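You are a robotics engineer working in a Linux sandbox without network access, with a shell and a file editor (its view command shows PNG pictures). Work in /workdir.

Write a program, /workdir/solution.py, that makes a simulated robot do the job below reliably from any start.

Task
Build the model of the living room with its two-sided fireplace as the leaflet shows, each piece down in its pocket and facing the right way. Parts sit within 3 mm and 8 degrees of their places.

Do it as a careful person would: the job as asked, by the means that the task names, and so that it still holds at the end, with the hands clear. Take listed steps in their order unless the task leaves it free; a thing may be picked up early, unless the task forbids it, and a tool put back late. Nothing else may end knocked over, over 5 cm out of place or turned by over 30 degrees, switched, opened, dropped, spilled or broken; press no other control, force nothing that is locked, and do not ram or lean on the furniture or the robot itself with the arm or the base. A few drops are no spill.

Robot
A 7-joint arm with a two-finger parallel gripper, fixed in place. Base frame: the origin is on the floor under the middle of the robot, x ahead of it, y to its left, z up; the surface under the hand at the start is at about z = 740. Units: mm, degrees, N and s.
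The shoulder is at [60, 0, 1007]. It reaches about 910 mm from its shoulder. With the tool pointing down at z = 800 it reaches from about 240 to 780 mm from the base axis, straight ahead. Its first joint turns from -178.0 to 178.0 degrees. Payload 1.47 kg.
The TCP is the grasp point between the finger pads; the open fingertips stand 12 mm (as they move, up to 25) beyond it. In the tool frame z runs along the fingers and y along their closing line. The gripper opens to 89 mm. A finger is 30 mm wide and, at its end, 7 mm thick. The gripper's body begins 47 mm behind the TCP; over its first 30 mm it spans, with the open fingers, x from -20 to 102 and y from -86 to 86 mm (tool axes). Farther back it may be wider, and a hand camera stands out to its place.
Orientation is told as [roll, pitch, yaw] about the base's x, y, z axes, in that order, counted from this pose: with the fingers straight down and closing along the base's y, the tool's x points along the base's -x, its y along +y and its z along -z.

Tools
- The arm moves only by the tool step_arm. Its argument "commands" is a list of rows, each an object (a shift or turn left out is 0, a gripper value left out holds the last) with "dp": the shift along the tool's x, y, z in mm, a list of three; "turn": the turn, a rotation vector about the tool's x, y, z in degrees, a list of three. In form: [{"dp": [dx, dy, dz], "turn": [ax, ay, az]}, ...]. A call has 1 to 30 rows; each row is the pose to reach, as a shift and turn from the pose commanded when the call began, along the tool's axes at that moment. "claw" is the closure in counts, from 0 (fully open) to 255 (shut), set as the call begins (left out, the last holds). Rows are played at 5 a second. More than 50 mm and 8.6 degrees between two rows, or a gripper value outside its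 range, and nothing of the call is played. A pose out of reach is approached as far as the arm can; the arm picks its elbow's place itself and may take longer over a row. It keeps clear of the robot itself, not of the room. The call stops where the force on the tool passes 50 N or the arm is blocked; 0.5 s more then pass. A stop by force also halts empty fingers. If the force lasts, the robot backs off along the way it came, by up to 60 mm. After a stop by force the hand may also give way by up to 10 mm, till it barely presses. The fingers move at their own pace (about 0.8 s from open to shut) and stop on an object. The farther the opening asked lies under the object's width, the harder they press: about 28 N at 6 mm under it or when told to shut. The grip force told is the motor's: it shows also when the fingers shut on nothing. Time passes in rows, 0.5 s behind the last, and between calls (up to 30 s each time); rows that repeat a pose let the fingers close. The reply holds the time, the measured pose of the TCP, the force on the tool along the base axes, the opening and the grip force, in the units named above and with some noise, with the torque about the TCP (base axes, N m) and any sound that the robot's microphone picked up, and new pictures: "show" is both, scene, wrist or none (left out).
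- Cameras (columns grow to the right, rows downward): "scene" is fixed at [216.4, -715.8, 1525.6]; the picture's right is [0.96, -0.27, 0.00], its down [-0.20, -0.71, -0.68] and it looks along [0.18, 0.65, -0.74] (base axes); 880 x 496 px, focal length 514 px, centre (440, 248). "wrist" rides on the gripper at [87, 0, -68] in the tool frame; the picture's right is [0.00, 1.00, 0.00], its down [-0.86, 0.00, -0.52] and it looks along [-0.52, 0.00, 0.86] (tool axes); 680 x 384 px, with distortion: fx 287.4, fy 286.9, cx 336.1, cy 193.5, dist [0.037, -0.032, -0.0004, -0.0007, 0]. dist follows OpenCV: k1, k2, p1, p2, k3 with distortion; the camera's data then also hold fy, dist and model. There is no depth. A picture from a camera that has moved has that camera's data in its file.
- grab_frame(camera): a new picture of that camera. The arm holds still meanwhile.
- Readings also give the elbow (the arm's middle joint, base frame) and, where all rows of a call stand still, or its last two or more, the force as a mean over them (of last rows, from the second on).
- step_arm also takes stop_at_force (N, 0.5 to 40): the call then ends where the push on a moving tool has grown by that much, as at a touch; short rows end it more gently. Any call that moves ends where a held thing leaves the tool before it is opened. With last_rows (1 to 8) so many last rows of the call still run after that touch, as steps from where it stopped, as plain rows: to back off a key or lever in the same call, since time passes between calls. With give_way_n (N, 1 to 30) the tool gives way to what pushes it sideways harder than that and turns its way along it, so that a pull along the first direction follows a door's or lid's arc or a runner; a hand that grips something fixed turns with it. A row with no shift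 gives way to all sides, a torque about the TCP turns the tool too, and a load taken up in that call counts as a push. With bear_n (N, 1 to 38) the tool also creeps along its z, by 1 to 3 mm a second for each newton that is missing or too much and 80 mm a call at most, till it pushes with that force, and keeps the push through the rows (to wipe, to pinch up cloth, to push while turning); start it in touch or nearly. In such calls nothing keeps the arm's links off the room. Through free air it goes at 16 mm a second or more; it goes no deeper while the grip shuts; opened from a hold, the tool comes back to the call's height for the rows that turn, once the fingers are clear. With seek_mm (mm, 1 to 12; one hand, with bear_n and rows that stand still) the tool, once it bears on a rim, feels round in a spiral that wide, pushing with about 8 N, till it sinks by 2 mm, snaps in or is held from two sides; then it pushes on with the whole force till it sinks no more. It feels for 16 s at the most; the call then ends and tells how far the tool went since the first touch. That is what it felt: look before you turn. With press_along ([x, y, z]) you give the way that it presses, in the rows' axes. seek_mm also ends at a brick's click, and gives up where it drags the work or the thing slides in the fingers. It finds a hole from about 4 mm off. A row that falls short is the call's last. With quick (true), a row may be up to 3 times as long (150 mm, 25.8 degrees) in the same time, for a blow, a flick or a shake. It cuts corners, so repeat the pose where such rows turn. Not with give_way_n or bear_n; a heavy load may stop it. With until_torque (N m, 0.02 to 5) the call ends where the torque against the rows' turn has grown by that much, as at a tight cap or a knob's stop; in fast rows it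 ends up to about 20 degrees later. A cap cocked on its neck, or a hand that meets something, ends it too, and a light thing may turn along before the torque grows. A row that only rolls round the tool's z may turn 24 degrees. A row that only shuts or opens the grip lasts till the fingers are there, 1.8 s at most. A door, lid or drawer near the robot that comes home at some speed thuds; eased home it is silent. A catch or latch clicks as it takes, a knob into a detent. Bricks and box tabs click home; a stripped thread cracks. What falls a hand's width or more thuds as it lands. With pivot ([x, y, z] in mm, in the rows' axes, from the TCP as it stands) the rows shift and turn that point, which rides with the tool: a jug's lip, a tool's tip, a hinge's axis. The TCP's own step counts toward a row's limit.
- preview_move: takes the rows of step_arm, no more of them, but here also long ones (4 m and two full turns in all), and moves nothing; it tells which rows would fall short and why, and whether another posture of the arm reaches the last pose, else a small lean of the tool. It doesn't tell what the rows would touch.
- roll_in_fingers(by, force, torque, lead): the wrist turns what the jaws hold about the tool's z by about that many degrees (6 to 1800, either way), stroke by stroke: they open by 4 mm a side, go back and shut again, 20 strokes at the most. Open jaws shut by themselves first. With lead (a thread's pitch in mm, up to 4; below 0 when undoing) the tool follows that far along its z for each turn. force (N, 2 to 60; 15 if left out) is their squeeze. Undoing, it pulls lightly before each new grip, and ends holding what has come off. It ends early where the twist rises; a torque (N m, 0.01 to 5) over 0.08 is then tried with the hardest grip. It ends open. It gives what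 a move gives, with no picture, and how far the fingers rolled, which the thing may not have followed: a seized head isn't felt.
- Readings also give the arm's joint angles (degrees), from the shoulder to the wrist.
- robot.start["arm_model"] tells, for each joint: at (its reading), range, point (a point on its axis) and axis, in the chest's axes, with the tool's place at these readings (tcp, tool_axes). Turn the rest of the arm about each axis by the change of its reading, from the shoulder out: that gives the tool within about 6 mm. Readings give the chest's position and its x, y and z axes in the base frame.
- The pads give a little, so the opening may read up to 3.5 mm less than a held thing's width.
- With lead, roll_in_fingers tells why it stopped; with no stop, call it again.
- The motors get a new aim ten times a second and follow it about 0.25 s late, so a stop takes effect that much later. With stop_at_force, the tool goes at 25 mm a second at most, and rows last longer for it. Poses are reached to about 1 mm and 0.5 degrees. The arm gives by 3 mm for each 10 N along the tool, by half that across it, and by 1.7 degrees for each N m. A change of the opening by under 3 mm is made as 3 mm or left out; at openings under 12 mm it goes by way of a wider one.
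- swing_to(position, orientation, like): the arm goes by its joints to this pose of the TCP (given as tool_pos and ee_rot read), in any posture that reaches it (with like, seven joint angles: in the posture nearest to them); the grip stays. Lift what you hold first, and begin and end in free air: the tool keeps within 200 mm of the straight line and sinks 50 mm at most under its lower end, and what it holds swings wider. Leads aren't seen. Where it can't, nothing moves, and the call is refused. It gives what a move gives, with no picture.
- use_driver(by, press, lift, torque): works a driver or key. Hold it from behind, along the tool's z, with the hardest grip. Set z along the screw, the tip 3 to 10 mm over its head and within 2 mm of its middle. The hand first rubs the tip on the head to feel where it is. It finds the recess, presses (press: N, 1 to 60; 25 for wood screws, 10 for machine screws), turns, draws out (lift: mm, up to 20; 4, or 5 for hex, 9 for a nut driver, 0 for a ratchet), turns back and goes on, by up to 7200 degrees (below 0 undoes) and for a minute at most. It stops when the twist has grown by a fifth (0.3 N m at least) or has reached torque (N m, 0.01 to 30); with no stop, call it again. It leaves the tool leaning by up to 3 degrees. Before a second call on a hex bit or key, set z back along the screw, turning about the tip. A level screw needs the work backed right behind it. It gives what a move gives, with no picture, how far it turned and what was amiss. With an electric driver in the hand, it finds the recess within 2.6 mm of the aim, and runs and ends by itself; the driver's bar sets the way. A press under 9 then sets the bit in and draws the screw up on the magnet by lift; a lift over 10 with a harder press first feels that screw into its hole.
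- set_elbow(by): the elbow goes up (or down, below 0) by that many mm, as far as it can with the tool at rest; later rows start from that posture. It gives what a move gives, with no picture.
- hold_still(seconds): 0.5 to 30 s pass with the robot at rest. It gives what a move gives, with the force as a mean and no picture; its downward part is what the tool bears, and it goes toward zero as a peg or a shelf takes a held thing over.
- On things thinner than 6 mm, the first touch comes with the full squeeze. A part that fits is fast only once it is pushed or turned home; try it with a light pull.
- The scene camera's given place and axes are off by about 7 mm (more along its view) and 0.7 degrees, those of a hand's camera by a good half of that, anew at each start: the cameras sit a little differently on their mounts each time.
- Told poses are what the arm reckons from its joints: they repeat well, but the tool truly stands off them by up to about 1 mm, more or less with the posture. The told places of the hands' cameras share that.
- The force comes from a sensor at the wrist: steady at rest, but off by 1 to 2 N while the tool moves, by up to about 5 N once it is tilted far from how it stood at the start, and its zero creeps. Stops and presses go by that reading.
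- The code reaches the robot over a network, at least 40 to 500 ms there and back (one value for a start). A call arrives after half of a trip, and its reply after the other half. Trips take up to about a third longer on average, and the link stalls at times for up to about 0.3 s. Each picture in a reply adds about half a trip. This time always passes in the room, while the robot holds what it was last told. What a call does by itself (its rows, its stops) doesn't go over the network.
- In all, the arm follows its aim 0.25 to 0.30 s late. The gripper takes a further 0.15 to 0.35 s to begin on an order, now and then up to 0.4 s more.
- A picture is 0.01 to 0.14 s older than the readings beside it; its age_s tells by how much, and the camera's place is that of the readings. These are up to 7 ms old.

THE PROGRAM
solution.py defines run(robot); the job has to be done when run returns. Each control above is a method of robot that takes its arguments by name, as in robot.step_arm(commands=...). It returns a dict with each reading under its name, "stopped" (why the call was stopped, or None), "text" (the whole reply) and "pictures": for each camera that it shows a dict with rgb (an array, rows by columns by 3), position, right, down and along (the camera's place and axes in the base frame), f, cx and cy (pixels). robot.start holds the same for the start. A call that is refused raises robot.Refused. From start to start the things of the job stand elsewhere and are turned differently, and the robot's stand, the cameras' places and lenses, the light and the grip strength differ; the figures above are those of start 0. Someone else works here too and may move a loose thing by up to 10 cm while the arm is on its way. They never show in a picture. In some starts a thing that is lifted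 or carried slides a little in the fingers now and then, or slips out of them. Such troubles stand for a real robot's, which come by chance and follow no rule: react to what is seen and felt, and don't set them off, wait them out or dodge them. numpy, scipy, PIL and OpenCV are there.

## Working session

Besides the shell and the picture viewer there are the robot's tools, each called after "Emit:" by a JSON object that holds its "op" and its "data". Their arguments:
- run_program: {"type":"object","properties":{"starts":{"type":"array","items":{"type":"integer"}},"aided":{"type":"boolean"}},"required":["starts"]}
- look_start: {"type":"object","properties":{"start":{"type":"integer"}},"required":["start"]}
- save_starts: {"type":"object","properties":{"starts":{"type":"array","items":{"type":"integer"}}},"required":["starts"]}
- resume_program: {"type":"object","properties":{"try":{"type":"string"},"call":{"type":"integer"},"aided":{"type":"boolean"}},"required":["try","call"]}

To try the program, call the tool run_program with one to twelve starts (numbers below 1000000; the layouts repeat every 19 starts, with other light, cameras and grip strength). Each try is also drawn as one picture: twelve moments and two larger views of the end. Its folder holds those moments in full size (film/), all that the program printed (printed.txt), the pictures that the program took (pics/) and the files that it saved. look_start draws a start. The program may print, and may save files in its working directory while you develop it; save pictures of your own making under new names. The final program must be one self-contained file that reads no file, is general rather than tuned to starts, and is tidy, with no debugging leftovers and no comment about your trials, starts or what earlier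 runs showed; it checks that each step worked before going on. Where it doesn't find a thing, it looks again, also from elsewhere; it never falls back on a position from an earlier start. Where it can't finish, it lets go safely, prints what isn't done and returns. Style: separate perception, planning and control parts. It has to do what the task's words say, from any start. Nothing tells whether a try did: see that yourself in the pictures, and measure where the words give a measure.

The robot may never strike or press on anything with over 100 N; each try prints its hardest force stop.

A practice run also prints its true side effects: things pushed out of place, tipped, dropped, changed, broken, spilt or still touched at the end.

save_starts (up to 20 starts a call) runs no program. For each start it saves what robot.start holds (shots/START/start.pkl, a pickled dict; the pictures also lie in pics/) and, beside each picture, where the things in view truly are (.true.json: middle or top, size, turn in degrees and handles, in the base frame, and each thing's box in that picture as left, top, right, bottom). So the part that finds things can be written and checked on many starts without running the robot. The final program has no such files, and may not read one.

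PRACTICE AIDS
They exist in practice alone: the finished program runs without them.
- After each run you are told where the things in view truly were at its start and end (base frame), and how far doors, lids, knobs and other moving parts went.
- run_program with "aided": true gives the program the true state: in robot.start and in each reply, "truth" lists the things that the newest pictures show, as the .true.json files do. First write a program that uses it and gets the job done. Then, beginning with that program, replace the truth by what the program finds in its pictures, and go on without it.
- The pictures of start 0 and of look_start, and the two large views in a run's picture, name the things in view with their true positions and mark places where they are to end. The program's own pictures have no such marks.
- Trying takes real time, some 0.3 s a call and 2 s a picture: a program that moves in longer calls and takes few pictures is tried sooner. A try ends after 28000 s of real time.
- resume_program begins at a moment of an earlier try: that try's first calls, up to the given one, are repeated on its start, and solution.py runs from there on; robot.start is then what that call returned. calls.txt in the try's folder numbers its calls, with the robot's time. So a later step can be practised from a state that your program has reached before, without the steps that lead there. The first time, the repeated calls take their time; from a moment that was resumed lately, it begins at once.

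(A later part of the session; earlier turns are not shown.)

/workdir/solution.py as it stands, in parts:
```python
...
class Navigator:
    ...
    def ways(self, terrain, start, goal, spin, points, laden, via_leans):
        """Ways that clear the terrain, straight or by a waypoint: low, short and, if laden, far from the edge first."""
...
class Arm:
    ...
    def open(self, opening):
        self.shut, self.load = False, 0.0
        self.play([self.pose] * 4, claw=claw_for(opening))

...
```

```bash
cd /workdir && grep -v '# DEBUG' src/e_finding.py
```

```text
# ======================================================================================
# Perception: finding the trays and the pieces
# ======================================================================================

CELL, LAYER, LEVELS = 2.5, 3.0, 40
PATCH, BORDER = 110, 24  # in cells: half the side of the ground that is searched at a time, and of the largest piece
DOUBTFUL = 0.23  # the credit below which a piece is not taken to be there


def colour_codes(colours):
    return (np.clip(colours, 0, 255).astype(np.int32) >> 2) @ np.array([4096, 64, 1], np.int32)


@cache
def likeness(material, darkest):
    """For each colour code, how well it passes for the material: in shade, in full light or with a sheen."""
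    colours, best = lattice(*[np.arange(2, 256, 4)] * 3), np.inf
    sheens = (0, 12, 24) if material in (RED, LEAF, GREEN, BRASS, NAVY, SHADE) else (0, 8)
    for paint, sheen in itertools.product(np.array(PAINTS[material], float), sheens):
        shade = np.clip((colours - sheen) @ paint / (paint @ paint), darkest, 1.15)
        error = np.linalg.norm(colours - sheen - shade[:, None] * paint, axis=1)
        best = np.minimum(best, error / (4 + 0.035 * shade * paint.max()))
    return robust_weights(best, 2.0).astype(np.float32)


def colour_support(shape, pose, views, others):
    """How well the colours seen on the shape's faces fit their materials."""
    skin, scores, weights = shape.skin, [0.0], [1e-6]
    points, normals = apply(pose, skin.point), skin.normal @ pose[:3, :3].T
    for view in views:
        facing = dot(normals, unit(view.eye - points))
        seen = facing > 0.25
        seen[seen] = view.shows(points[seen] + 0.3 * normals[seen], [Body(shape, pose), *others])
        codes = colour_codes(sample(view.image, view.project(points[seen])))
        for material in set(skin.material[seen]):
            these = skin.material[seen] == material
            scores.extend(likeness(material, 0.42)[codes[these]])
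            weights.extend((facing * skin.area)[seen][these])
    return np.average(scores, weights=weights)


@cache
def top_view(shape, index):
    """The shape in one of its rests from above: places and materials of its top, of its surroundings, and its level edges."""
    rest, step = shape.rests[index], np.clip(shape.radius / 7, 3.5, 6)
    eye, turned = apply(inverse(rest), 5000 * UP), rest[:3, :3].T
    top = shape.skin.where((shape.skin.normal @ turned)[:, 2] > 0.5)
    top = Samples(point=apply(rest, top.point), material=top.material).where(~shape.hides(top.point + 0.3 * top.normal, eye))
    edges = shape.contours(eye)
    edges.update(point=apply(rest, edges.point), along=edges.along @ turned, outward=edges.outward @ turned)
    edges = edges.where((np.abs(edges.along[:, 2]) < 0.5) & (edges.bend > -10))
    beside = Samples(point=edges.point + 5 * unit(edges.outward * [1, 1, 0]), material=edges.materials.max(1))
    beside = beside.where(cKDTree(top.point[:, :2]).query(beside.point[:, :2])[0] > 4.5)
    return [part.where(thinned(part.point, size * step)) for part, size in ((top, 1.2), (beside, 1.5), (edges, 1))]


@cache
def all_round(shape):
    """A few samples from all over the shape: of its skin and of its sharp edges."""
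    return [part.where(scattered(part.point, 48)) for part in (shape.skin, shape.edges.where(shape.edges.bend > 40))]


def doubled(along):
    """The cosine and sine of twice the heading of these directions, shortened for those that aren't level."""
    x, y = along[..., 0], along[..., 1]
    return np.stack([x * x - y * y, 2 * x * y], -1).astype(np.float32)


def distinct(shape, options, count):
    """The best of the (score, pose) options that differ from each other."""
    chosen = []
    for score, pose in sorted(options, key=itemgetter(0), reverse=True):
        if len(chosen) < count and not any(alike(shape, pose, other, 12, 25) for _, other in chosen):
            chosen.append((score, pose))
    return chosen


def novelty(view, image, known):
    """For each pixel, from 0 to 1, how little its colour is accounted for by the known bodies there; 0 beside them all."""
    codes, covered = colour_codes(image), np.zeros((len(PAINTS) + 1, *view.size[::-1] // 4 + 1), np.uint8)
    for body in known:
        skin = body.shape.skin
        points = apply(body.pose, skin.point)
        pixels = view.project(points)
        shown = view.frames(pixels, 0) & (dot(skin.normal @ body.pose[:3, :3].T, view.eye - points) > 0)
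        columns, rows = pixels[shown].astype(int).T // 4
        covered[skin.material[shown], rows, columns] = 1
    covered = ndimage.maximum_filter(covered, (1, 3, 3))
    covered[AIR] = ~covered.any(0)
    covered[LAMINATE] &= 1 - ndimage.minimum_filter(np.delete(covered, LAMINATE, 0).max(0), 5)
    explained = np.zeros(codes.shape, np.float32)
    for material in np.flatnonzero(covered.any((1, 2))):
        region = cv2.resize(covered[material], view.size, interpolation=cv2.INTER_NEAREST)
        explained = np.maximum(explained, region if material == AIR else region * likeness(material, 0.45)[codes])
    return cv2.dilate(1 - cv2.dilate(np.minimum(1.5 * explained, 1), np.ones((5, 5))), np.ones((11, 11)))


class Evidence:
    """The colours and level edges on which several views agree, in layers above a patch of ground."""

    def __init__(self, views, frame, ground, known):
        self.views, self.frame = views, frame
        self.ground = apply(frame, lattice(*[CELL * np.arange(-PATCH, PATCH + 1)] * 2, [0])).reshape(2 * PATCH + 1, -1, 3)
        self.ground[..., 2] = ground(self.ground)
        self.images = [cv2.GaussianBlur(view.image, (0, 0), 0.5 * CELL * view.scale_at(frame[:3, 3]).clip(0.5, 2))
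                       for view in views]
        self.weights = [0.5 + 0.5 * novelty(view, image, known) if known else np.ones_like(image[..., 0])
                        for view, image in zip(views, self.images)]

    def layer(self, level, tables):
        """For each table of likenesses the share of the views that show such a colour, and the edges' doubled directions."""
        codes, shown, weights, edges = [], [], [], []
        for view, image, weight in zip(self.views, self.images, self.weights):
            pixels = view.project(self.ground + UP * level * LAYER)
            colours = sample(image, pixels)
            shades = np.log(colours + 15)
            shades = 3 * shades - 2 * shades.mean(-1, keepdims=True)
            dx, dy = (cv2.Sobel(shades, -1, *order, scale=0.125) for order in ((0, 1), (1, 0)))
            xx, yy, xy = dot(dx, dx), dot(dy, dy), dot(dx, dy)
            edges.append(np.array([yy - xx, -2 * xy]) / (xx + yy + 0.006))
            codes.append(colour_codes(colours))
            shown.append(cv2.erode(sample(view.open_mask, pixels, cv2.INTER_NEAREST), np.ones((3, 3))))
            weights.append(sample(weight, pixels))
        shares = np.multiply(shown, weights) / np.maximum(np.sum(shown, 0), len(shown) / 2).astype(np.float32)
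        return [(table.take(codes) * shares).sum(0) for table in tables], (shares[:, None] * edges).sum(0)


def levels_of(part):
    return np.rint(part.point[:, 2] / LAYER).astype(int)


class RestingSearch(Evidence):
    """Tries a shape at every place and turn on the ground: upright, or in all its rests."""

    def __init__(self, views, frame, workplace, upright_only=False):
        super().__init__(views, frame, workplace.ground, () if upright_only else (workplace.top, *workplace.bodies()))
        self.tops = {shape: [top_view(shape, index) for index in range(1 if upright_only else len(shape.rests))]
                     for shape in map(SHAPES.get, workplace.missing())}
        tops, besides, edges = zip(*itertools.chain(*self.tops.values()))
        coloured, self.votes, self.edges = Samples.joined(tops + besides), {}, {}
        for level in {*levels_of(coloured), *levels_of(Samples.joined(edges))}:
            materials = set(coloured.material[levels_of(coloured) == level])
            votes, self.edges[level] = self.layer(level, [likeness(material, 0.6) for material in materials])
            self.votes[level] = dict(zip(materials, votes))

    def scores(self, top, beside, edges, yaw):
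        size, rotation = 2 * (PATCH - BORDER) + 1, turn(UP * yaw)

        def windows(part):
            corners = np.clip(np.rint(part.point @ rotation[:2].T / CELL).astype(int) + BORDER, 0, 2 * BORDER)
            return [(level, np.s_[..., i:i + size, j:j + size]) for (i, j), level in zip(corners, levels_of(part))]

        inside, outside = (sum(self.votes[level][material][window] for material, (level, window)
                               in zip(part.material, windows(part))) / max(part.count, 1) for part in (top, beside))
        outline = sum(np.tensordot(parts, self.edges[level][window], 1)
                      for parts, (level, window) in zip(doubled(edges.along @ rotation.T), windows(edges))) / edges.count
        return (np.maximum(outline, 0) + 0.5 * np.maximum(inside - outside, 0)) * (0.25 + inside)

    def guesses(self, shape, count):
        """The most promising poses of the shape, as (score, pose)."""
        options = []
        for rest, (top, beside, edges) in zip(shape.rests, self.tops[shape]):
            period = 360 if abs(rest[2, 2]) < 0.9 else 360 / shape.folds if shape.folds else 1
            for yaw in spread(0, period, np.degrees(4.5 / np.linalg.norm(edges.point[:, :2], axis=1).max())):
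                scores = self.scores(top, beside, edges, yaw)
                peaks = np.flatnonzero(scores == cv2.dilate(scores, np.ones((9, 9))))
                for peak in peaks[np.argsort(-scores.flat[peaks])[:4]]:
                    place = self.ground[tuple(np.add(np.unravel_index(peak, scores.shape), BORDER))]
                    options.append((scores.flat[peak], flat_pose(*place, yaw + heading(self.frame[:3, 0])) @ rest))
        return distinct(shape, options, count)


class TumbledSearch(Evidence):
    """Lets many poses of a shape, turned every which way, climb toward where they explain the views best."""

    def __init__(self, views, frame, workplace):
        super().__init__(views, frame, lambda _: frame[2, 3], (workplace.top, *workplace.bodies()))
        self.random, self.size = np.random.default_rng(0), (*self.ground.shape[:2], LEVELS)
        self.barred = np.repeat(~workplace.top.covers(self.ground), LEVELS)
        for body in workplace.bodies():
            self.barred[self.cells(apply(inverse(frame) @ body.pose, body.shape.filling))] = True

    def cells(self, points):
        cells = np.rint(points * np.float32([1 / CELL, 1 / CELL, 1 / LAYER])).astype(np.int32) + np.int32([PATCH, PATCH, 0])
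        return np.ravel_multi_index(np.moveaxis(cells, -1, 0), self.size, mode="clip")

    def volumes(self, shape):
        """For each cell: the share of the views that show any of the shape's colours and each of them, and the edges."""
        tables = [likeness(material, 0.45) for material in np.unique(all_round(shape)[0].material)]
        tables.insert(0, np.max(tables, 0))
        colours, lines = np.empty((len(tables), *self.size), np.float32), np.empty((*self.size, 2), np.float32)
        for level in range(LEVELS):
            colours[..., level], np.moveaxis(lines, -1, 0)[..., level] = self.layer(level, tables)
        colours = colours.reshape(len(tables), -1)
        colours[:, self.barred] = -0.5
        return colours, lines.reshape(-1, 2)

    def scores(self, shape, volumes, places, rotations):
        batches = np.array_split(np.arange(len(places)), len(places) // 2000 + 1)
        return np.concatenate([self.batch_scores(shape, *volumes, places[rows], rotations[rows]) for rows in batches])

    def batch_scores(self, shape, colours, lines, places, rotations):
        skin, edges = all_round(shape)
        places, rotations = places[:, None].astype(np.float32), rotations.transpose(0, 2, 1).astype(np.float32)
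        points = (skin.point - skin.normal - shape.middle).astype(np.float32) @ rotations + places
        cells, upward = self.cells(points), np.maximum(rotations[..., 2] @ skin.normal.T, 1e-3)
        own = colours[np.unique(skin.material, return_inverse=True)[1] + 1, cells]
        inside = (np.where(points[..., 2] > -2, colours[0, cells], -0.5).mean(1) + np.average(own, 1, upward)) / 2
        seen = lines[self.cells((edges.point - shape.middle).astype(np.float32) @ rotations + places)]
        along = doubled(edges.along.astype(np.float32) @ rotations)
        shown = np.clip(0.8 + rotations[..., 2] @ edges.outward.T, 0, 1)
        outline = dot(dot(seen, along), shown) / (dot(np.hypot(along[..., 0], along[..., 1]), shown) + 1)
        return (np.maximum(outline, 0) + 0.7 * inside) * np.maximum(inside, 0)

    def guesses(self, shape, count):
        """The most promising poses of the shape, as (score, pose)."""
        colours, lines = volumes = self.volumes(shape)
        reach, size = round(0.6 * shape.radius / CELL), self.size
        chance = ndimage.uniform_filter(colours[0].reshape(size), reach).clip(0) ** 4
        chance *= ndimage.uniform_filter(dot(lines, lines).reshape(size), 3 * reach).clip(0)
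        chance = chance.ravel() + np.float64(1e-12)
        places = np.transpose(np.unravel_index(self.random.choice(chance.size, 30000, p=chance / chance.sum()), size))
        places = (places - [PATCH, PATCH, 0]) * [CELL, CELL, LAYER]
        rotations = Rotation.random(len(places), self.random).as_matrix()
        scores = self.scores(shape, volumes, places, rotations)
        for climbers, stride in zip((800, 600, 400, 300, 200, 150, 100, 60), (6, 5, 4, 3, 2.5, 2, 1.5, 1)):
            best = np.argsort(-scores)[:climbers]
            steps = self.random.normal(0, stride, (climbers, 20, 6)) * np.linspace(0, 1, 20)[:, None] ** 0.5
            places = (places[best, None] + steps[..., :3]).reshape(-1, 3)
            rotations = turn(steps[..., 3:].reshape(-1, 3) * 90 / shape.radius) @ np.repeat(rotations[best], 20, 0)
            scores = self.scores(shape, volumes, places, rotations)
            best = scores.reshape(climbers, 20).argmax(1) + 20 * np.arange(climbers)
            places, rotations, scores = places[best], rotations[best], scores[best]
        poses = [self.frame @ make_pose(place - rotation @ shape.middle, rotation)
                 for place, rotation in zip(places, rotations)]
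        return distinct(shape, zip(scores, poses), count)


def nearest_twin(shape, pose, other):
    """Of the poses in which the shape looks just as in this one, the nearest to the other."""
    spin = spin_of(pose[:3, :3].T @ other[:3, :3])
    return pose @ flat_pose(0, 0, 0, spin - (wrap(spin, 360 / shape.folds) if shape.folds else 0))


def alike(shape, pose, other, distance, angle):
    turned = twist_between(nearest_twin(shape, pose, other), other)[3:]
    apart = apply(pose, shape.middle) - apply(other, shape.middle)
    return np.linalg.norm(apart) < distance and np.linalg.norm(turned) < angle


def settle(shape, pose, views, others, ground):
    """The shape's pose by the views: flat on its ground if they allow that, else as they show it."""
    free = fit_pose(shape, pose, views, others, [5, 5, 3, 3, 3, 6], (3, 2, 2))
    rest = max(shape.rests, key=lambda rest: rest[2, :3] @ free[2, :3])
    middle, between = apply(free, shape.middle), free[:3, :3] @ rest[:3, :3].T
    flat = flat_pose(*middle[:2], ground(middle), spin_of(between)) @ rest
    gaps = apply(flat, shape.edges.point) - apply(free, shape.edges.point)
    if np.abs(gaps).max() > 5:
        return free
    flat = fit_pose(shape, flat, views, others, [2, 2, 0.08, 0.01, 0.01, 3], (2, 2))
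    supports = [edge_support(shape, option, views, others)[0] for option in (flat, free)]
    level = gaps[:, 2].min() < 2.5 and np.ptp(gaps[:, 2]) < 1.5
    return free if supports[1] > supports[0] + 0.06 and not level else flat


def credit(body, views, others):
    """From 0 to 1, how well the views bear the body out."""
    support, amount = edge_support(body.shape, body.pose, views, others)
    return support * min(1, amount / 15) * colour_support(body.shape, body.pose, views, others)


def refined(shape, pose, views, others):
    return fit_pose(shape, pose, views, others, [5, 5, 5, 8, 8, 8], (6, 5, 4, 3, 2, 2))


@cache
def look_alikes(shape):
    """The turns about its middle after which the shape fills much the same room."""
    group = Rotation.create_group("O" if shape.folds else "I").as_matrix()
    changes = [make_pose(shape.middle - rotation @ shape.middle, rotation) for rotation in group]
    options = [(np.mean(shape.material_at(apply(change, shape.filling)) != AIR), change) for change in changes]
    return [change for share, change in distinct(shape, options, len(options)) if share > 0.7]


def right_way_round(body, views, workplace):
    """The body or a look-alike of it, whichever accounts best for the edges; in doubt the more upright one."""
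    shape, others = body.shape, workplace.bodies()

    def rated(pose):
        support, amount = edge_support(shape, pose, views, others)
        detail = np.sqrt(amount * sum(shape.contours(apply(inverse(pose), view.eye)).count for view in views))
        likely = (1 + 0.075 * pose[2, 2]) * (1 if workplace.has_room_for(Body(shape, pose)) else 0.5)
        return (support - 0.35) * detail * colour_support(shape, pose, views, others) ** 2 * likely, pose

    options = distinct(shape, [rated(refined(shape, body.pose @ change, views, others)) for change in look_alikes(shape)], 4)
    options = [rated(settle(shape, pose, views, others, workplace.ground)) for _, pose in options]
    return Body(shape, max(options, key=itemgetter(0))[1], body.kind)


def suspects(search, workplace):
    """The search's best guesses at the missing pieces, as (score, body)."""
    return [(score, Body(SHAPES[kind], pose, kind)) for kind, count in Counter(workplace.missing()).items()
            for score, pose in search.guesses(SHAPES[kind], 4 + 2 * count) if score > 0.1]


def recognise(guesses, views, least_credit, workplace):
    """Adds those of the guesses that the views bear out to the loose pieces; True if there were any."""
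    missing = workplace.missing()
    guesses = [(score, body) for score, body in guesses if not any(map(body.overlaps, workplace.pieces()))]
    unbeaten = [body for score, body in guesses
                if not any(better > 1.7 * score and body.overlaps(rival) for better, rival in guesses)]
    bodies = [Body(body.shape, refined(body.shape, body.pose, views, workplace.bodies()), body.kind) for body in unbeaten]
    rated = [(credit(body, views, workplace.bodies()), body) for body in bodies]
    for score, body in sorted(rated, key=itemgetter(0), reverse=True):
        if score > DOUBTFUL and body.kind in workplace.missing() and not any(map(body.overlaps, workplace.pieces())):
            body = right_way_round(body, views, workplace)
            if workplace.has_room_for(body) and credit(body, views, workplace.bodies()) > least_credit(body):
                workplace.loose.append(body)
    return workplace.missing() != missing


def find_tray(views, table, side):
    """The tray on one side of the plate, by the wood of its rim; None if there is none."""
    frame = table @ flat_pose(side * 320, 0, 0)
    ground = apply(frame, lattice(*[CELL * np.arange(-130, 131)] * 2, [TRAY.high[2]]))
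    wood = np.mean([likeness(WOOD, 0.6)[colour_codes(sample(v.image, v.project(ground)))] for v in views], 0).reshape(261, -1)
    wood = np.maximum(cv2.morphologyEx(wood, cv2.MORPH_TOPHAT, np.ones((7, 7))), 0)
    rim = (TRAY.material_at(lattice(*[CELL * np.arange(-85, 86)] * 2, [8])) == WOOD).reshape(171, -1).astype(np.float32)
    found = []
    for yaw in np.arange(-30, 30.1, 1):
        turned = cv2.warpAffine(rim / rim.sum(), cv2.getRotationMatrix2D((85, 85), yaw, 1), rim.shape)
        _, score, _, (column, row) = cv2.minMaxLoc(cv2.matchTemplate(wood, turned, cv2.TM_CCORR))
        found.append((score, CELL * (row - 45), CELL * (column - 45), yaw))
    score, x, y, yaw = max(found)
    pose = fit_pose(TRAY, frame @ flat_pose(x, y, 0, yaw), views, [], [5, 5, 0.01, 0.01, 0.01, 1], (3, 2, 2))
    return Body(TRAY, pose, "tray") if score > 0.2 else None


@dataclass
class Workplace:
    """What is known of the table: the plate, the trays, the loose pieces and those that are built in."""

    table: np.ndarray
    plate: Body
    trays: list = field(default_factory=list)
    loose: list = field(default_factory=list)
    built: dict = field(default_factory=dict)
    hemmed_in: Body = None  # the loose piece that others are being cleared away from

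    def bodies(self, *without):
        return [body for body in (self.plate, *self.trays, *self.loose, *self.built.values()) if body not in without]

    def pieces(self, *without):
        return self.bodies(self.plate, *self.trays, *without)

    def ground(self, points):
        in_tray = np.any([np.zeros(points.shape[:-1]), *(tray.covers(points) for tray in self.trays)], 0)
        return self.table[2, 3] + np.maximum(PLATE_SIZE[2] * self.plate.covers(points), TRAY_FLOOR * in_tray)

    @property
    def top(self):
        return Body(TABLE_TOP, self.table)

    def has_room_for(self, body):
        """Whether the body is over the table and reaches into nothing that is known."""
        return self.top.covers(body.middle) and not any(map(body.overlaps, (self.top, *self.bodies())))

    def support(self, step):
        return next((body for body in self.built.values() if body.kind == step.on), self.plate)

    def place(self, step):
        """The step's place on its support; it is turned as the plate is, whichever way round a symmetric support stands."""
        support = self.support(step)
        return nearest_twin(support.shape, support.pose, self.plate.pose) @ step.place

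    def loosen(self, piece):
        """Counts the piece among the loose and free ones, also if it was built or hemmed in."""
        self.hemmed_in = None if piece is self.hemmed_in else self.hemmed_in
        self.built = {step: body for step, body in self.built.items() if body is not piece}
        if piece not in self.loose:
            self.loose.append(piece)

    def move_plate(self, pose):
        """Takes the plate, with all that is built on it, to stand at the pose."""
        change = pose @ inverse(self.plate.pose)
        for body in (self.plate, *self.built.values()):
            body.pose = change @ body.pose

    def shows_gone(self, piece, views):
        """Whether the views show clearly that the piece is not where it is taken to be."""
        others = self.bodies(piece)
        seen = Body(piece.shape, fit_pose(piece.shape, piece.pose, views, others, [1, 1, 0.5, 0.5, 0.5, 1], (4, 3, 2)))
        amount = edge_support(seen.shape, seen.pose, views, others)[1]
        return amount > 20 and credit(seen, views, others) < DOUBTFUL

    def shows_unseated(self, step, views):
        """Whether the views show clearly that a built piece is not down in its place."""
        piece = self.built[step]
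        shape, others = piece.shape, self.bodies(piece)
        seated = fit_pose(shape, piece.pose, views, others, [0.5, 0.5, 0.03, 0.03, 0.03, 1], (3, 2, 2))
        free = fit_pose(shape, piece.pose, views, others, [2, 2, 2, 3, 3, 3], (7, 5, 4, 3, 2, 2))
        if_seated, if_free = (credit(Body(shape, pose), views, others) for pose in (seated, free))
        place = nearest_twin(shape, self.place(step), free)
        raised = (apply(free, shape.edges.point) - apply(place, shape.edges.point))[:, 2].max()
        displaced = if_free > if_seated + 0.05 and (raised > 2.5 or not alike(shape, free, place, 3, 7))
        return edge_support(shape, seated, views, others)[1] > 30 and (displaced or if_seated < DOUBTFUL)

    def burdens(self, step):
        """The later steps whose pieces stand on or over this step's piece."""
        later = LEAFLET[LEAFLET.index(step) + 1:]
        return [other for other in later if other in self.built and self.built[other].stands_over(self.built[step])]

    def review_plate(self, views):
        pose, pieces = self.plate.pose, self.pieces()
        options = [pose]
        if edge_support(PLATE, pose, views, pieces)[0] < 0.5:
            options.append(search_plate(views, pose[:3, 3], 120, heading(pose[:3, 0]) + np.arange(-30, 31), 2.5)[0])
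        options = [fit_pose(PLATE, option, views, pieces, [3, 3, 0.05, 0.01, 0.01, 1], (5, 4, 3, 2, 2)) for option in options]
        self.move_plate(max(options, key=lambda option: edge_support(PLATE, option, views, pieces)[0]))

    def review(self, views, frame):
        """Refits what stands round the frame's origin, and forgets the pieces that have gone from there."""

        def near(body):
            return np.abs(apply(inverse(frame), body.middle)[:2]).max() < 175

        if near(self.plate):
            self.review_plate(views)
        for step in reversed(LEAFLET):
            if step in self.built and near(self.built[step]) and not self.burdens(step) and self.shows_unseated(step, views):
                self.loosen(self.built[step])
        for piece in list(filter(near, self.loose)):
            piece.pose = settle(piece.shape, piece.pose, views, self.bodies(piece), self.ground)
            if credit(piece, views, self.bodies(piece)) < 0.35:
                self.loose.remove(piece)

    def search(self, patches):
        """Looks for the missing pieces in the views of some patches: first for plain upright ones, then for any."""
        for views, frame in patches:
            if self.missing():
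                guesses = suspects(RestingSearch(views, frame, self, upright_only=True), self)
                recognise(guesses, views, lambda body: 0.5 if upright(body.pose) else 1, self)
        for views, frame in patches:
            fruitful = True
            while fruitful and self.missing():
                guesses = suspects(RestingSearch(views, frame, self), self)
                guesses += suspects(TumbledSearch(views, frame, self), self)
                fruitful = recognise(guesses, views, lambda _: 0.41, self)

    def missing(self):
        """The kinds of the pieces whose whereabouts are unknown."""
        kinds = [step.kind for step in LEAFLET]
        for body in self.pieces():
            kinds.remove(body.kind)
        return kinds
```

```bash
cd /workdir && grep -v '# DEBUG' src/d_vision.py
```

```text
# ======================================================================================
# Perception: pictures, edge fitting, the plate and the camera's mount
# ======================================================================================


@dataclass(eq=False)
class Body:
    """A shape at a pose."""

    shape: Shape
    pose: np.ndarray
    kind: str = ""

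    @property
    def middle(self):
        return apply(self.pose, self.shape.middle)

    @property
    def points(self):
        return apply(self.pose, np.vstack([self.shape.skin.point, self.shape.edges.point]))

    def covers(self, points):
        """Which of the points lie over or under the body's bounding box."""
        return np.all(np.abs(apply(inverse(self.pose), points) - self.shape.middle)[..., :2] < self.shape.high[:2], -1)

    def overlaps(self, other):
        if np.linalg.norm(self.middle - other.middle) > self.shape.radius + other.shape.radius:
            return False
        return np.mean(other.shape.material_at(apply(inverse(other.pose) @ self.pose, self.shape.pith)) != AIR) > 0.04

    def stands_over(self, other):
        return bool(other.covers(self.points).any())

    def hides(self, points, eye):
        local = inverse(self.pose)
        return self.shape.hides(apply(local, points), apply(local, eye))


def told_camera(picture):
    left, _, right = np.linalg.svd(np.c_[picture["right"], picture["down"], picture["along"]])
    return make_pose(picture["position"], left @ right)


def sample(image, pixels, interpolation=cv2.INTER_LINEAR):
    """The image's values at an array of pixel places."""
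    flat = np.asarray(pixels, np.float32).reshape(-1, 2)
    padded = np.resize(flat, (len(flat) // 512 + 1, 512, 2))
    values = cv2.remap(image, padded, None, interpolation, borderMode=cv2.BORDER_REPLICATE)
    return values.reshape(-1, *image.shape[2:])[:len(flat)].reshape(*pixels.shape[:-1], *image.shape[2:])


class View:
    """A picture with its camera; for the hand's camera also the hand as it stood."""

    def __init__(self, reading, camera="wrist", mount=np.eye(4), gain=1.0):
        picture = reading["pictures"][camera]
        self.image = cv2.GaussianBlur((picture["rgb"] * gain).astype(np.float32), (0, 0), 0.6)
        self.size = np.array(self.image.shape[1::-1])
        self.focal = np.array([picture["f"], picture.get("fy", picture["f"])])
        self.centre = np.array([picture["cx"], picture["cy"]])
        self.distortion = picture.get("dist", np.zeros(5))
        self.told = told_camera(picture)
        self.pose = self.told @ mount
        self.tool = tool_pose(reading)
        self.fingers = finger_blocks(reading["gripper_width"]) if camera == "wrist" else None

    @property
    def eye(self):
        return self.pose[:3, 3]

    def project(self, points):
        """Pixel places; points behind or far beside the camera land outside the picture."""
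        local = (points - self.eye) @ self.pose[:3, :3]
        depth = np.maximum(local[..., 2], 1e-3)
        x, y = np.clip(local[..., 0] / depth, -1.6, 1.6), np.clip(local[..., 1] / depth, -1.1, 1.1)
        k1, k2, p1, p2, k3 = self.distortion
        square = x * x + y * y
        scale = 1 + square * (k1 + square * (k2 + square * k3))
        return self.centre + self.focal * np.stack([x * scale + 2 * p1 * x * y + p2 * (square + 2 * x * x),
                                                    y * scale + 2 * p2 * x * y + p1 * (square + 2 * y * y)], -1)

    def scale_at(self, points):
        """Pixels to the millimetre."""
        return self.focal[0] / np.maximum((points - self.eye) @ self.pose[:3, 2], 1)

    def frames(self, pixels, border=3):
        return np.all((pixels > border) & (pixels < self.size - 1 - border), -1)

    @cached_property
    def open_mask(self):
        """1 where the picture shows the room, 0 at the fingers and the border."""
        mask = np.zeros(self.image.shape[:2], np.uint8)
        mask[2:-2, 2:-2] = 1
        for block in [] if self.fingers is None else self.fingers[:6]:
            corners = self.project(apply(self.tool, lattice(*(block + [[-1.5], [1.5]]).T)))
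            cv2.fillConvexPoly(mask, cv2.convexHull(corners.round().astype(np.int32)), 0)
        return mask

    def behind_fingers(self, points):
        local = inverse(self.tool)
        points, eye = apply(local, points)[:, None], apply(local, self.eye)
        rays = eye - points + 1e-9
        a, b = (self.fingers[:, 0] - 1.2 - points) / rays, (self.fingers[:, 1] + 1.2 - points) / rays
        return (np.maximum(np.minimum(a, b).max(-1), 0) < np.minimum(np.maximum(a, b).min(-1), 1)).any(1)

    def shows(self, points, others=()):
        """Which points are in the picture and hidden neither by the fingers nor by the other bodies."""
        pixels = self.project(points)
        shown = self.frames(pixels)
        doubtful = shown & (sample(self.open_mask, pixels, cv2.INTER_NEAREST) == 0)
        if doubtful.any() and self.fingers is not None:
            shown[doubtful] = ~self.behind_fingers(points[doubtful])
        if shown.any():
            middle = points[shown].mean(0)
            ray, extent = unit(self.eye - middle), np.linalg.norm(points[shown] - middle, axis=1).max()
            for body in others:
                if np.linalg.norm(np.cross(body.middle - middle, ray)) < extent + body.shape.radius:
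                    shown[shown] = ~body.hides(points[shown], self.eye)
        return shown


def visible_contours(view, shape, pose, others):
    """The shape's contours that the view shows, each weighted by how sharply it can be placed."""
    contours = shape.contours(apply(inverse(pose), view.eye))
    contours = contours.where(view.shows(apply(pose, contours.point + 0.3 * contours.outward), others))
    points = apply(pose, contours.point)
    across = unit(np.cross(contours.along @ pose[:3, :3].T, points - view.eye))
    face_widths = np.abs(dot(contours.spans @ pose[:3, :3].T, across[:, None])) * view.scale_at(points)[:, None]
    crowding = np.clip(np.where(contours.facing, face_widths, np.inf).min(1) / 4.5, 0.3, 1) ** 2
    two_coloured = contours.materials[:, 0] != contours.materials[:, 1]
    weight = np.select([contours.rim, two_coloured, contours.bend > 0], [1.0, 0.5, 0.4], 0.1)
    shadowed = points[:, 2] < apply(pose, shape.edges.point)[:, 2].min() + 1
    foreshortening = np.linalg.norm(np.cross(contours.along @ pose[:3, :3].T, unit(points - view.eye)), axis=1)
    contours["weight"] = weight * crowding * np.where(shadowed, 0.3, 1) * foreshortening
    return contours


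def find_edges(view, contours, pose, reach):
    """For each contour point the nearby edge in the picture, as a plane that the point should lie in."""
    points, along = apply(pose, contours.point), contours.along @ pose[:3, :3].T
    pixels = view.project(points)
    tangent = unit(view.project(points + 0.5 * along) - pixels)
    normal = tangent[:, ::-1] * [-1, 1]
    places = np.arange(-reach - 1, reach + 1.1, 0.5)
    line = pixels[:, None] + places[:, None] * normal[:, None]
    profile = sum(sample(view.image, line + side * tangent[:, None], cv2.INTER_CUBIC) for side in (-1.2, 0, 1.2)) / 3
    change = profile[:, 2:] - profile[:, :-2]
    slope = np.sqrt((change ** 2).mean(-1) + 3 * change.var(-1))
    before, here, after, places = slope[:, :-2], slope[:, 1:-1], slope[:, 2:], places[2:-2]
    merit = ((here >= before) & (here > after)) * here * np.exp(-0.5 * (places / (0.6 * reach)) ** 2)
    best = np.arange(len(points)), merit.argmax(1)
    offset = places[best[1]] + 0.25 * np.clip((before - after)[best] / ((before - 2 * here + after)[best] - 1e-6), -2, 2)
    strength = np.clip((here[best] - 1.5) / 7, 0, 1) * (merit[best] > 0)
    gradient = np.stack([dot(view.project(points + 0.5 * axis) - pixels, normal) * 2 for axis in np.eye(3)], 1)
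    return Samples(point=contours.point, gradient=gradient, level=dot(gradient, points) + offset, offset=offset,
                   strength=strength, expected=contours.weight, weight=contours.weight * strength)


def twist_rows(points, gradient, frame):
    """How the edge offsets change with a shift along and a turn about the frame's axes."""
    axes = frame[:3, :3]
    return np.c_[gradient @ axes, np.radians(np.cross(points - frame[:3, 3], gradient) @ axes)]


def moved_in(frame, twist, pose):
    return frame @ make_pose(twist[:3], turn(twist[3:])) @ inverse(frame) @ pose


def robust_weights(errors, scale):
    return 1 / (1 + (errors / scale) ** 2) ** 2


def fit_pose(shape, pose, views, others, freedom, reaches, frame=None):
    """The pose near the given one at which the shape's contours lie on the pictures' edges.

    freedom tells how far the pose may be off: along and about the axes of the frame, which by
    default is level and lies in the shape's middle.
    """
    frame = make_pose(apply(pose, shape.middle)) if frame is None else frame
    prior, start, twist, contours = np.diag(1 / np.square(freedom, dtype=float)), pose, np.zeros(6), None
    for count, reach in enumerate(reaches):
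        if count % 2 == 0:
            contours = [(view, visible_contours(view, shape, pose, others)) for view in views]
        found = [find_edges(view, seen, pose, reach) for view, seen in contours if seen.count]
        if not found:
            break
        edges = Samples.joined(found)
        rows = twist_rows(apply(pose, edges.point), edges.gradient, shifted(frame, frame[:3, :3] @ twist[:3]))
        step = np.zeros(6)
        for scale in reach * np.array([1.5, 0.8, 0.5, 0.35]):
            weighted = rows.T * edges.weight * robust_weights(edges.offset - rows @ step, scale)
            step = np.linalg.solve(weighted @ rows + prior, weighted @ edges.offset - prior @ twist)
        twist += step
        pose = moved_in(frame, twist, start)
    return pose


def edge_support(shape, pose, views, others):
    """The share of the shape's contours that lie on edges, and how much contour there is to see."""
    found, expected = 0.0, 1e-6
    for view in views:
        contours = visible_contours(view, shape, pose, others)
        if contours.count:
            edges = find_edges(view, contours, pose, 2.5)
            found += edges.weight @ np.exp(-0.5 * (edges.offset / 0.9) ** 2)
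            expected += edges.expected.sum()
    return found / expected, expected


class Imprint:
    """Stands in for a held piece's shape: its contours just as they showed when the fingers had closed on it."""

    def __init__(self, shape, pose, view, others):
        frame = make_pose(apply(pose, shape.middle), view.tool[:3, :3])
        pose = fit_pose(shape, pose, [view], others, [0.3, 0.8, 0.15, 1.2, 0.3, 1], (5, 4, 3, 2, 2), frame)
        marks = visible_contours(view, shape, pose, others)
        found = find_edges(view, marks, pose, 3)
        onto_edges = found.gradient * (found.offset / dot(found.gradient, found.gradient))[:, None]
        marks["point"] = marks.point + onto_edges @ pose[:3, :3]
        self.marks, self.edges, self.middle = marks.where(found.strength > 0.3), shape.edges, shape.middle
        self.before_camera, self.round = inverse(view.pose) @ pose, not shape.folds

    def contours(self, _eye):
        return self.marks

    def pose_in(self, view):
        return view.pose @ self.before_camera

    def follow(self, view):
        """Refits the piece, which may have slid and tipped between the pads, and gives the share of its contours found."""
        pose, downward = self.pose_in(view), -view.tool[2, :3]
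        frame = view.tool @ make_pose(10 * UP, turn([0, heading(downward[[2, 0]]), 0]))
        slides = lattice([0], [0], range(-8, 35, 2), [0], [0], [0])
        tips = lattice([0], [0], range(-6, 34, 3), [0], (-6, 0, 6), [0])
        # Unmoved, slid, or slid and tipped: the moves to start from, their freedom, and by how much they have to fit better.
        cases = [(np.zeros((1, 6)), [0.1, 0.3, 0.1, 0.2, 0.05, 0.4], 0),
                 (slides, [0.1, 0.3, 3, 0.2, 0.1, 0.5], 0.08),
                 (tips, [1.5, 0.3, 3, 4 if self.round else 0.2, 3, 0.5], 0.17)]
        options = [(fit_pose(self, moved_in(frame, move, pose), [view], [], freedom, (5, 3, 2, 2), frame), handicap)
                   for moves, freedom, handicap in cases for move in moves]
        best, _ = max(options, key=lambda option: edge_support(self, option[0], [view], [])[0] - option[1])
        self.before_camera = inverse(view.pose) @ best
        return edge_support(self, best, [view], [])[0]


def search_plate(views, centre, extent, yaws, cell):
    """The plate's pose within the extent round the centre, by its pattern of light wood and dark pockets."""
    half = round(240 / cell)
    axis = cell * np.arange(-round(extent / cell) - half, round(extent / cell) + half + 1)
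    ground = lattice(axis, axis, [0]) + centre
    wood, votes = np.zeros(len(ground)), np.zeros(len(ground))
    for view in views:
        pixels = view.project(ground)
        shown = sample(view.open_mask, pixels, cv2.INTER_NEAREST)
        red, _, blue = sample(view.image, pixels).T
        wood += shown * np.clip(((red - blue) / (red + 60) - 0.2) * 12, -1, 1)
        votes += shown
    wood = (wood / np.maximum(votes, 1)).reshape(len(axis), -1).astype(np.float32)
    patch = lattice(*[cell * np.arange(-half, half + 1)] * 2, [-1])
    outside = (np.abs(patch[:, :2]) - PLATE_SIZE[:2] / 2).max(1)
    top = PLATE.material_at(patch) == WOOD
    pockets, surround = ~top & (outside < 0), (outside > 0) & (outside < 20)
    pattern = (top / top.sum() - 0.7 * pockets / pockets.sum() - 0.3 * surround / surround.sum()) / 2
    pattern = pattern.reshape(2 * half + 1, -1).astype(np.float32)
    found = []
    for yaw in yaws:
        turned = cv2.warpAffine(pattern, cv2.getRotationMatrix2D((half, half), float(yaw), 1), pattern.shape)
        _, score, _, (column, row) = cv2.minMaxLoc(cv2.matchTemplate(wood, turned, cv2.TM_CCORR))
        found.append((score, centre[0] + axis[row + half], centre[1] + axis[column + half], yaw))
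    score, x, y, yaw = max(found)
    return flat_pose(x, y, centre[2], yaw), score


def white_balance(views, plate):
    """The gains that give the bare plate its usual colour."""
    skin = PLATE.skin
    points = apply(plate, skin.point[(skin.normal[:, 2] > 0.9) & (skin.material == WOOD)][::7])
    return PAINTS[WOOD][0] / np.median([np.median(sample(v.image, v.project(points[v.shows(points)])), 0) for v in views], 0)


def calibrate(views, plate):
    """The camera's true place on its mount and the plate's pose, from views of the bare plate."""
    measured = []
    for view in views:
        near = heading(plate[:3, 0]) + np.arange(-6, 6.1, 1.5)
        pose, _ = search_plate([view], plate[:3, 3], 50, near, 2.5)
        pose = fit_pose(PLATE, pose, [view], [], [20, 20, 20, 2, 2, 3], (12, 9, 6, 4, 3, 2))
        if edge_support(PLATE, pose, [view], [])[0] > 0.45:
            edges = find_edges(view, visible_contours(view, PLATE, pose, []), pose, 2)
            edges.update(level=edges.level - edges.gradient @ view.eye, gradient=edges.gradient @ view.pose[:3, :3])
            measured.append((view, edges))
    if len(measured) < 4:
        return None
    mount, prior = np.eye(4), np.diag(np.r_[np.full(6, 1e-3), 1e-4, 1e-4, 1e-3, 1, 1, 1e-3])
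    for scale in (30, 10, 4, 2, 1, 1, 0.7, 0.7):
        rows, errors = [], []
        for view, edges in measured:
            camera, points = view.told @ mount, apply(plate, edges.point)
            gradient = edges.gradient @ camera[:3, :3].T
            rows.append(np.c_[-twist_rows(points, gradient, camera), twist_rows(points, gradient, make_pose(plate[:3, 3]))])
            errors.append(edges.level - dot(gradient, points - camera[:3, 3]))
        rows, errors = np.vstack(rows), np.concatenate(errors)
        weighted = rows.T * np.concatenate([edges.weight for _, edges in measured]) * robust_weights(errors, scale)
        step = np.linalg.solve(weighted @ rows + prior, weighted @ errors)
        mount, plate = mount @ nudged(np.eye(4), step[:6]), nudged(plate, step[6:])
    return mount, plate
```

```bash
cd /workdir && export OMP_NUM_THREADS=1 OPENBLAS_NUM_THREADS=1; python3 - <<'E'
p='src/a_geometry.py';s=open(p).read()
doc='''"""Builds the model living room piece by piece, in the leaflet's order.

Perception fits models of the plate, the trays and the pieces to the pictures. Planning chooses the
grasps, viewpoints and ways. Control carries them out, checks each step by sight and touch, and looks
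afresh whenever a piece has moved, slid or fallen.
"""

'''
open(p,'w').write(doc+s)
E
python3 build.py; python3 unused.py; grep -n -i "note(\|pickle\|truth\|open(\|debug\|start [0-9]" solution.py; python3 -c "import solution"; md5sum solution.py; cp solution.py final_candidate.py
```

```text
def run
2256 lines; >120: 42 >130: 0 max 126
[]
1872:    def open(self, opening):
1882:            self.open(opening_for(self.opening))
2167:        self.arm.open(self.opening)
9349ba90e0a25ec2b974bb2ae585ca82  solution.py
```

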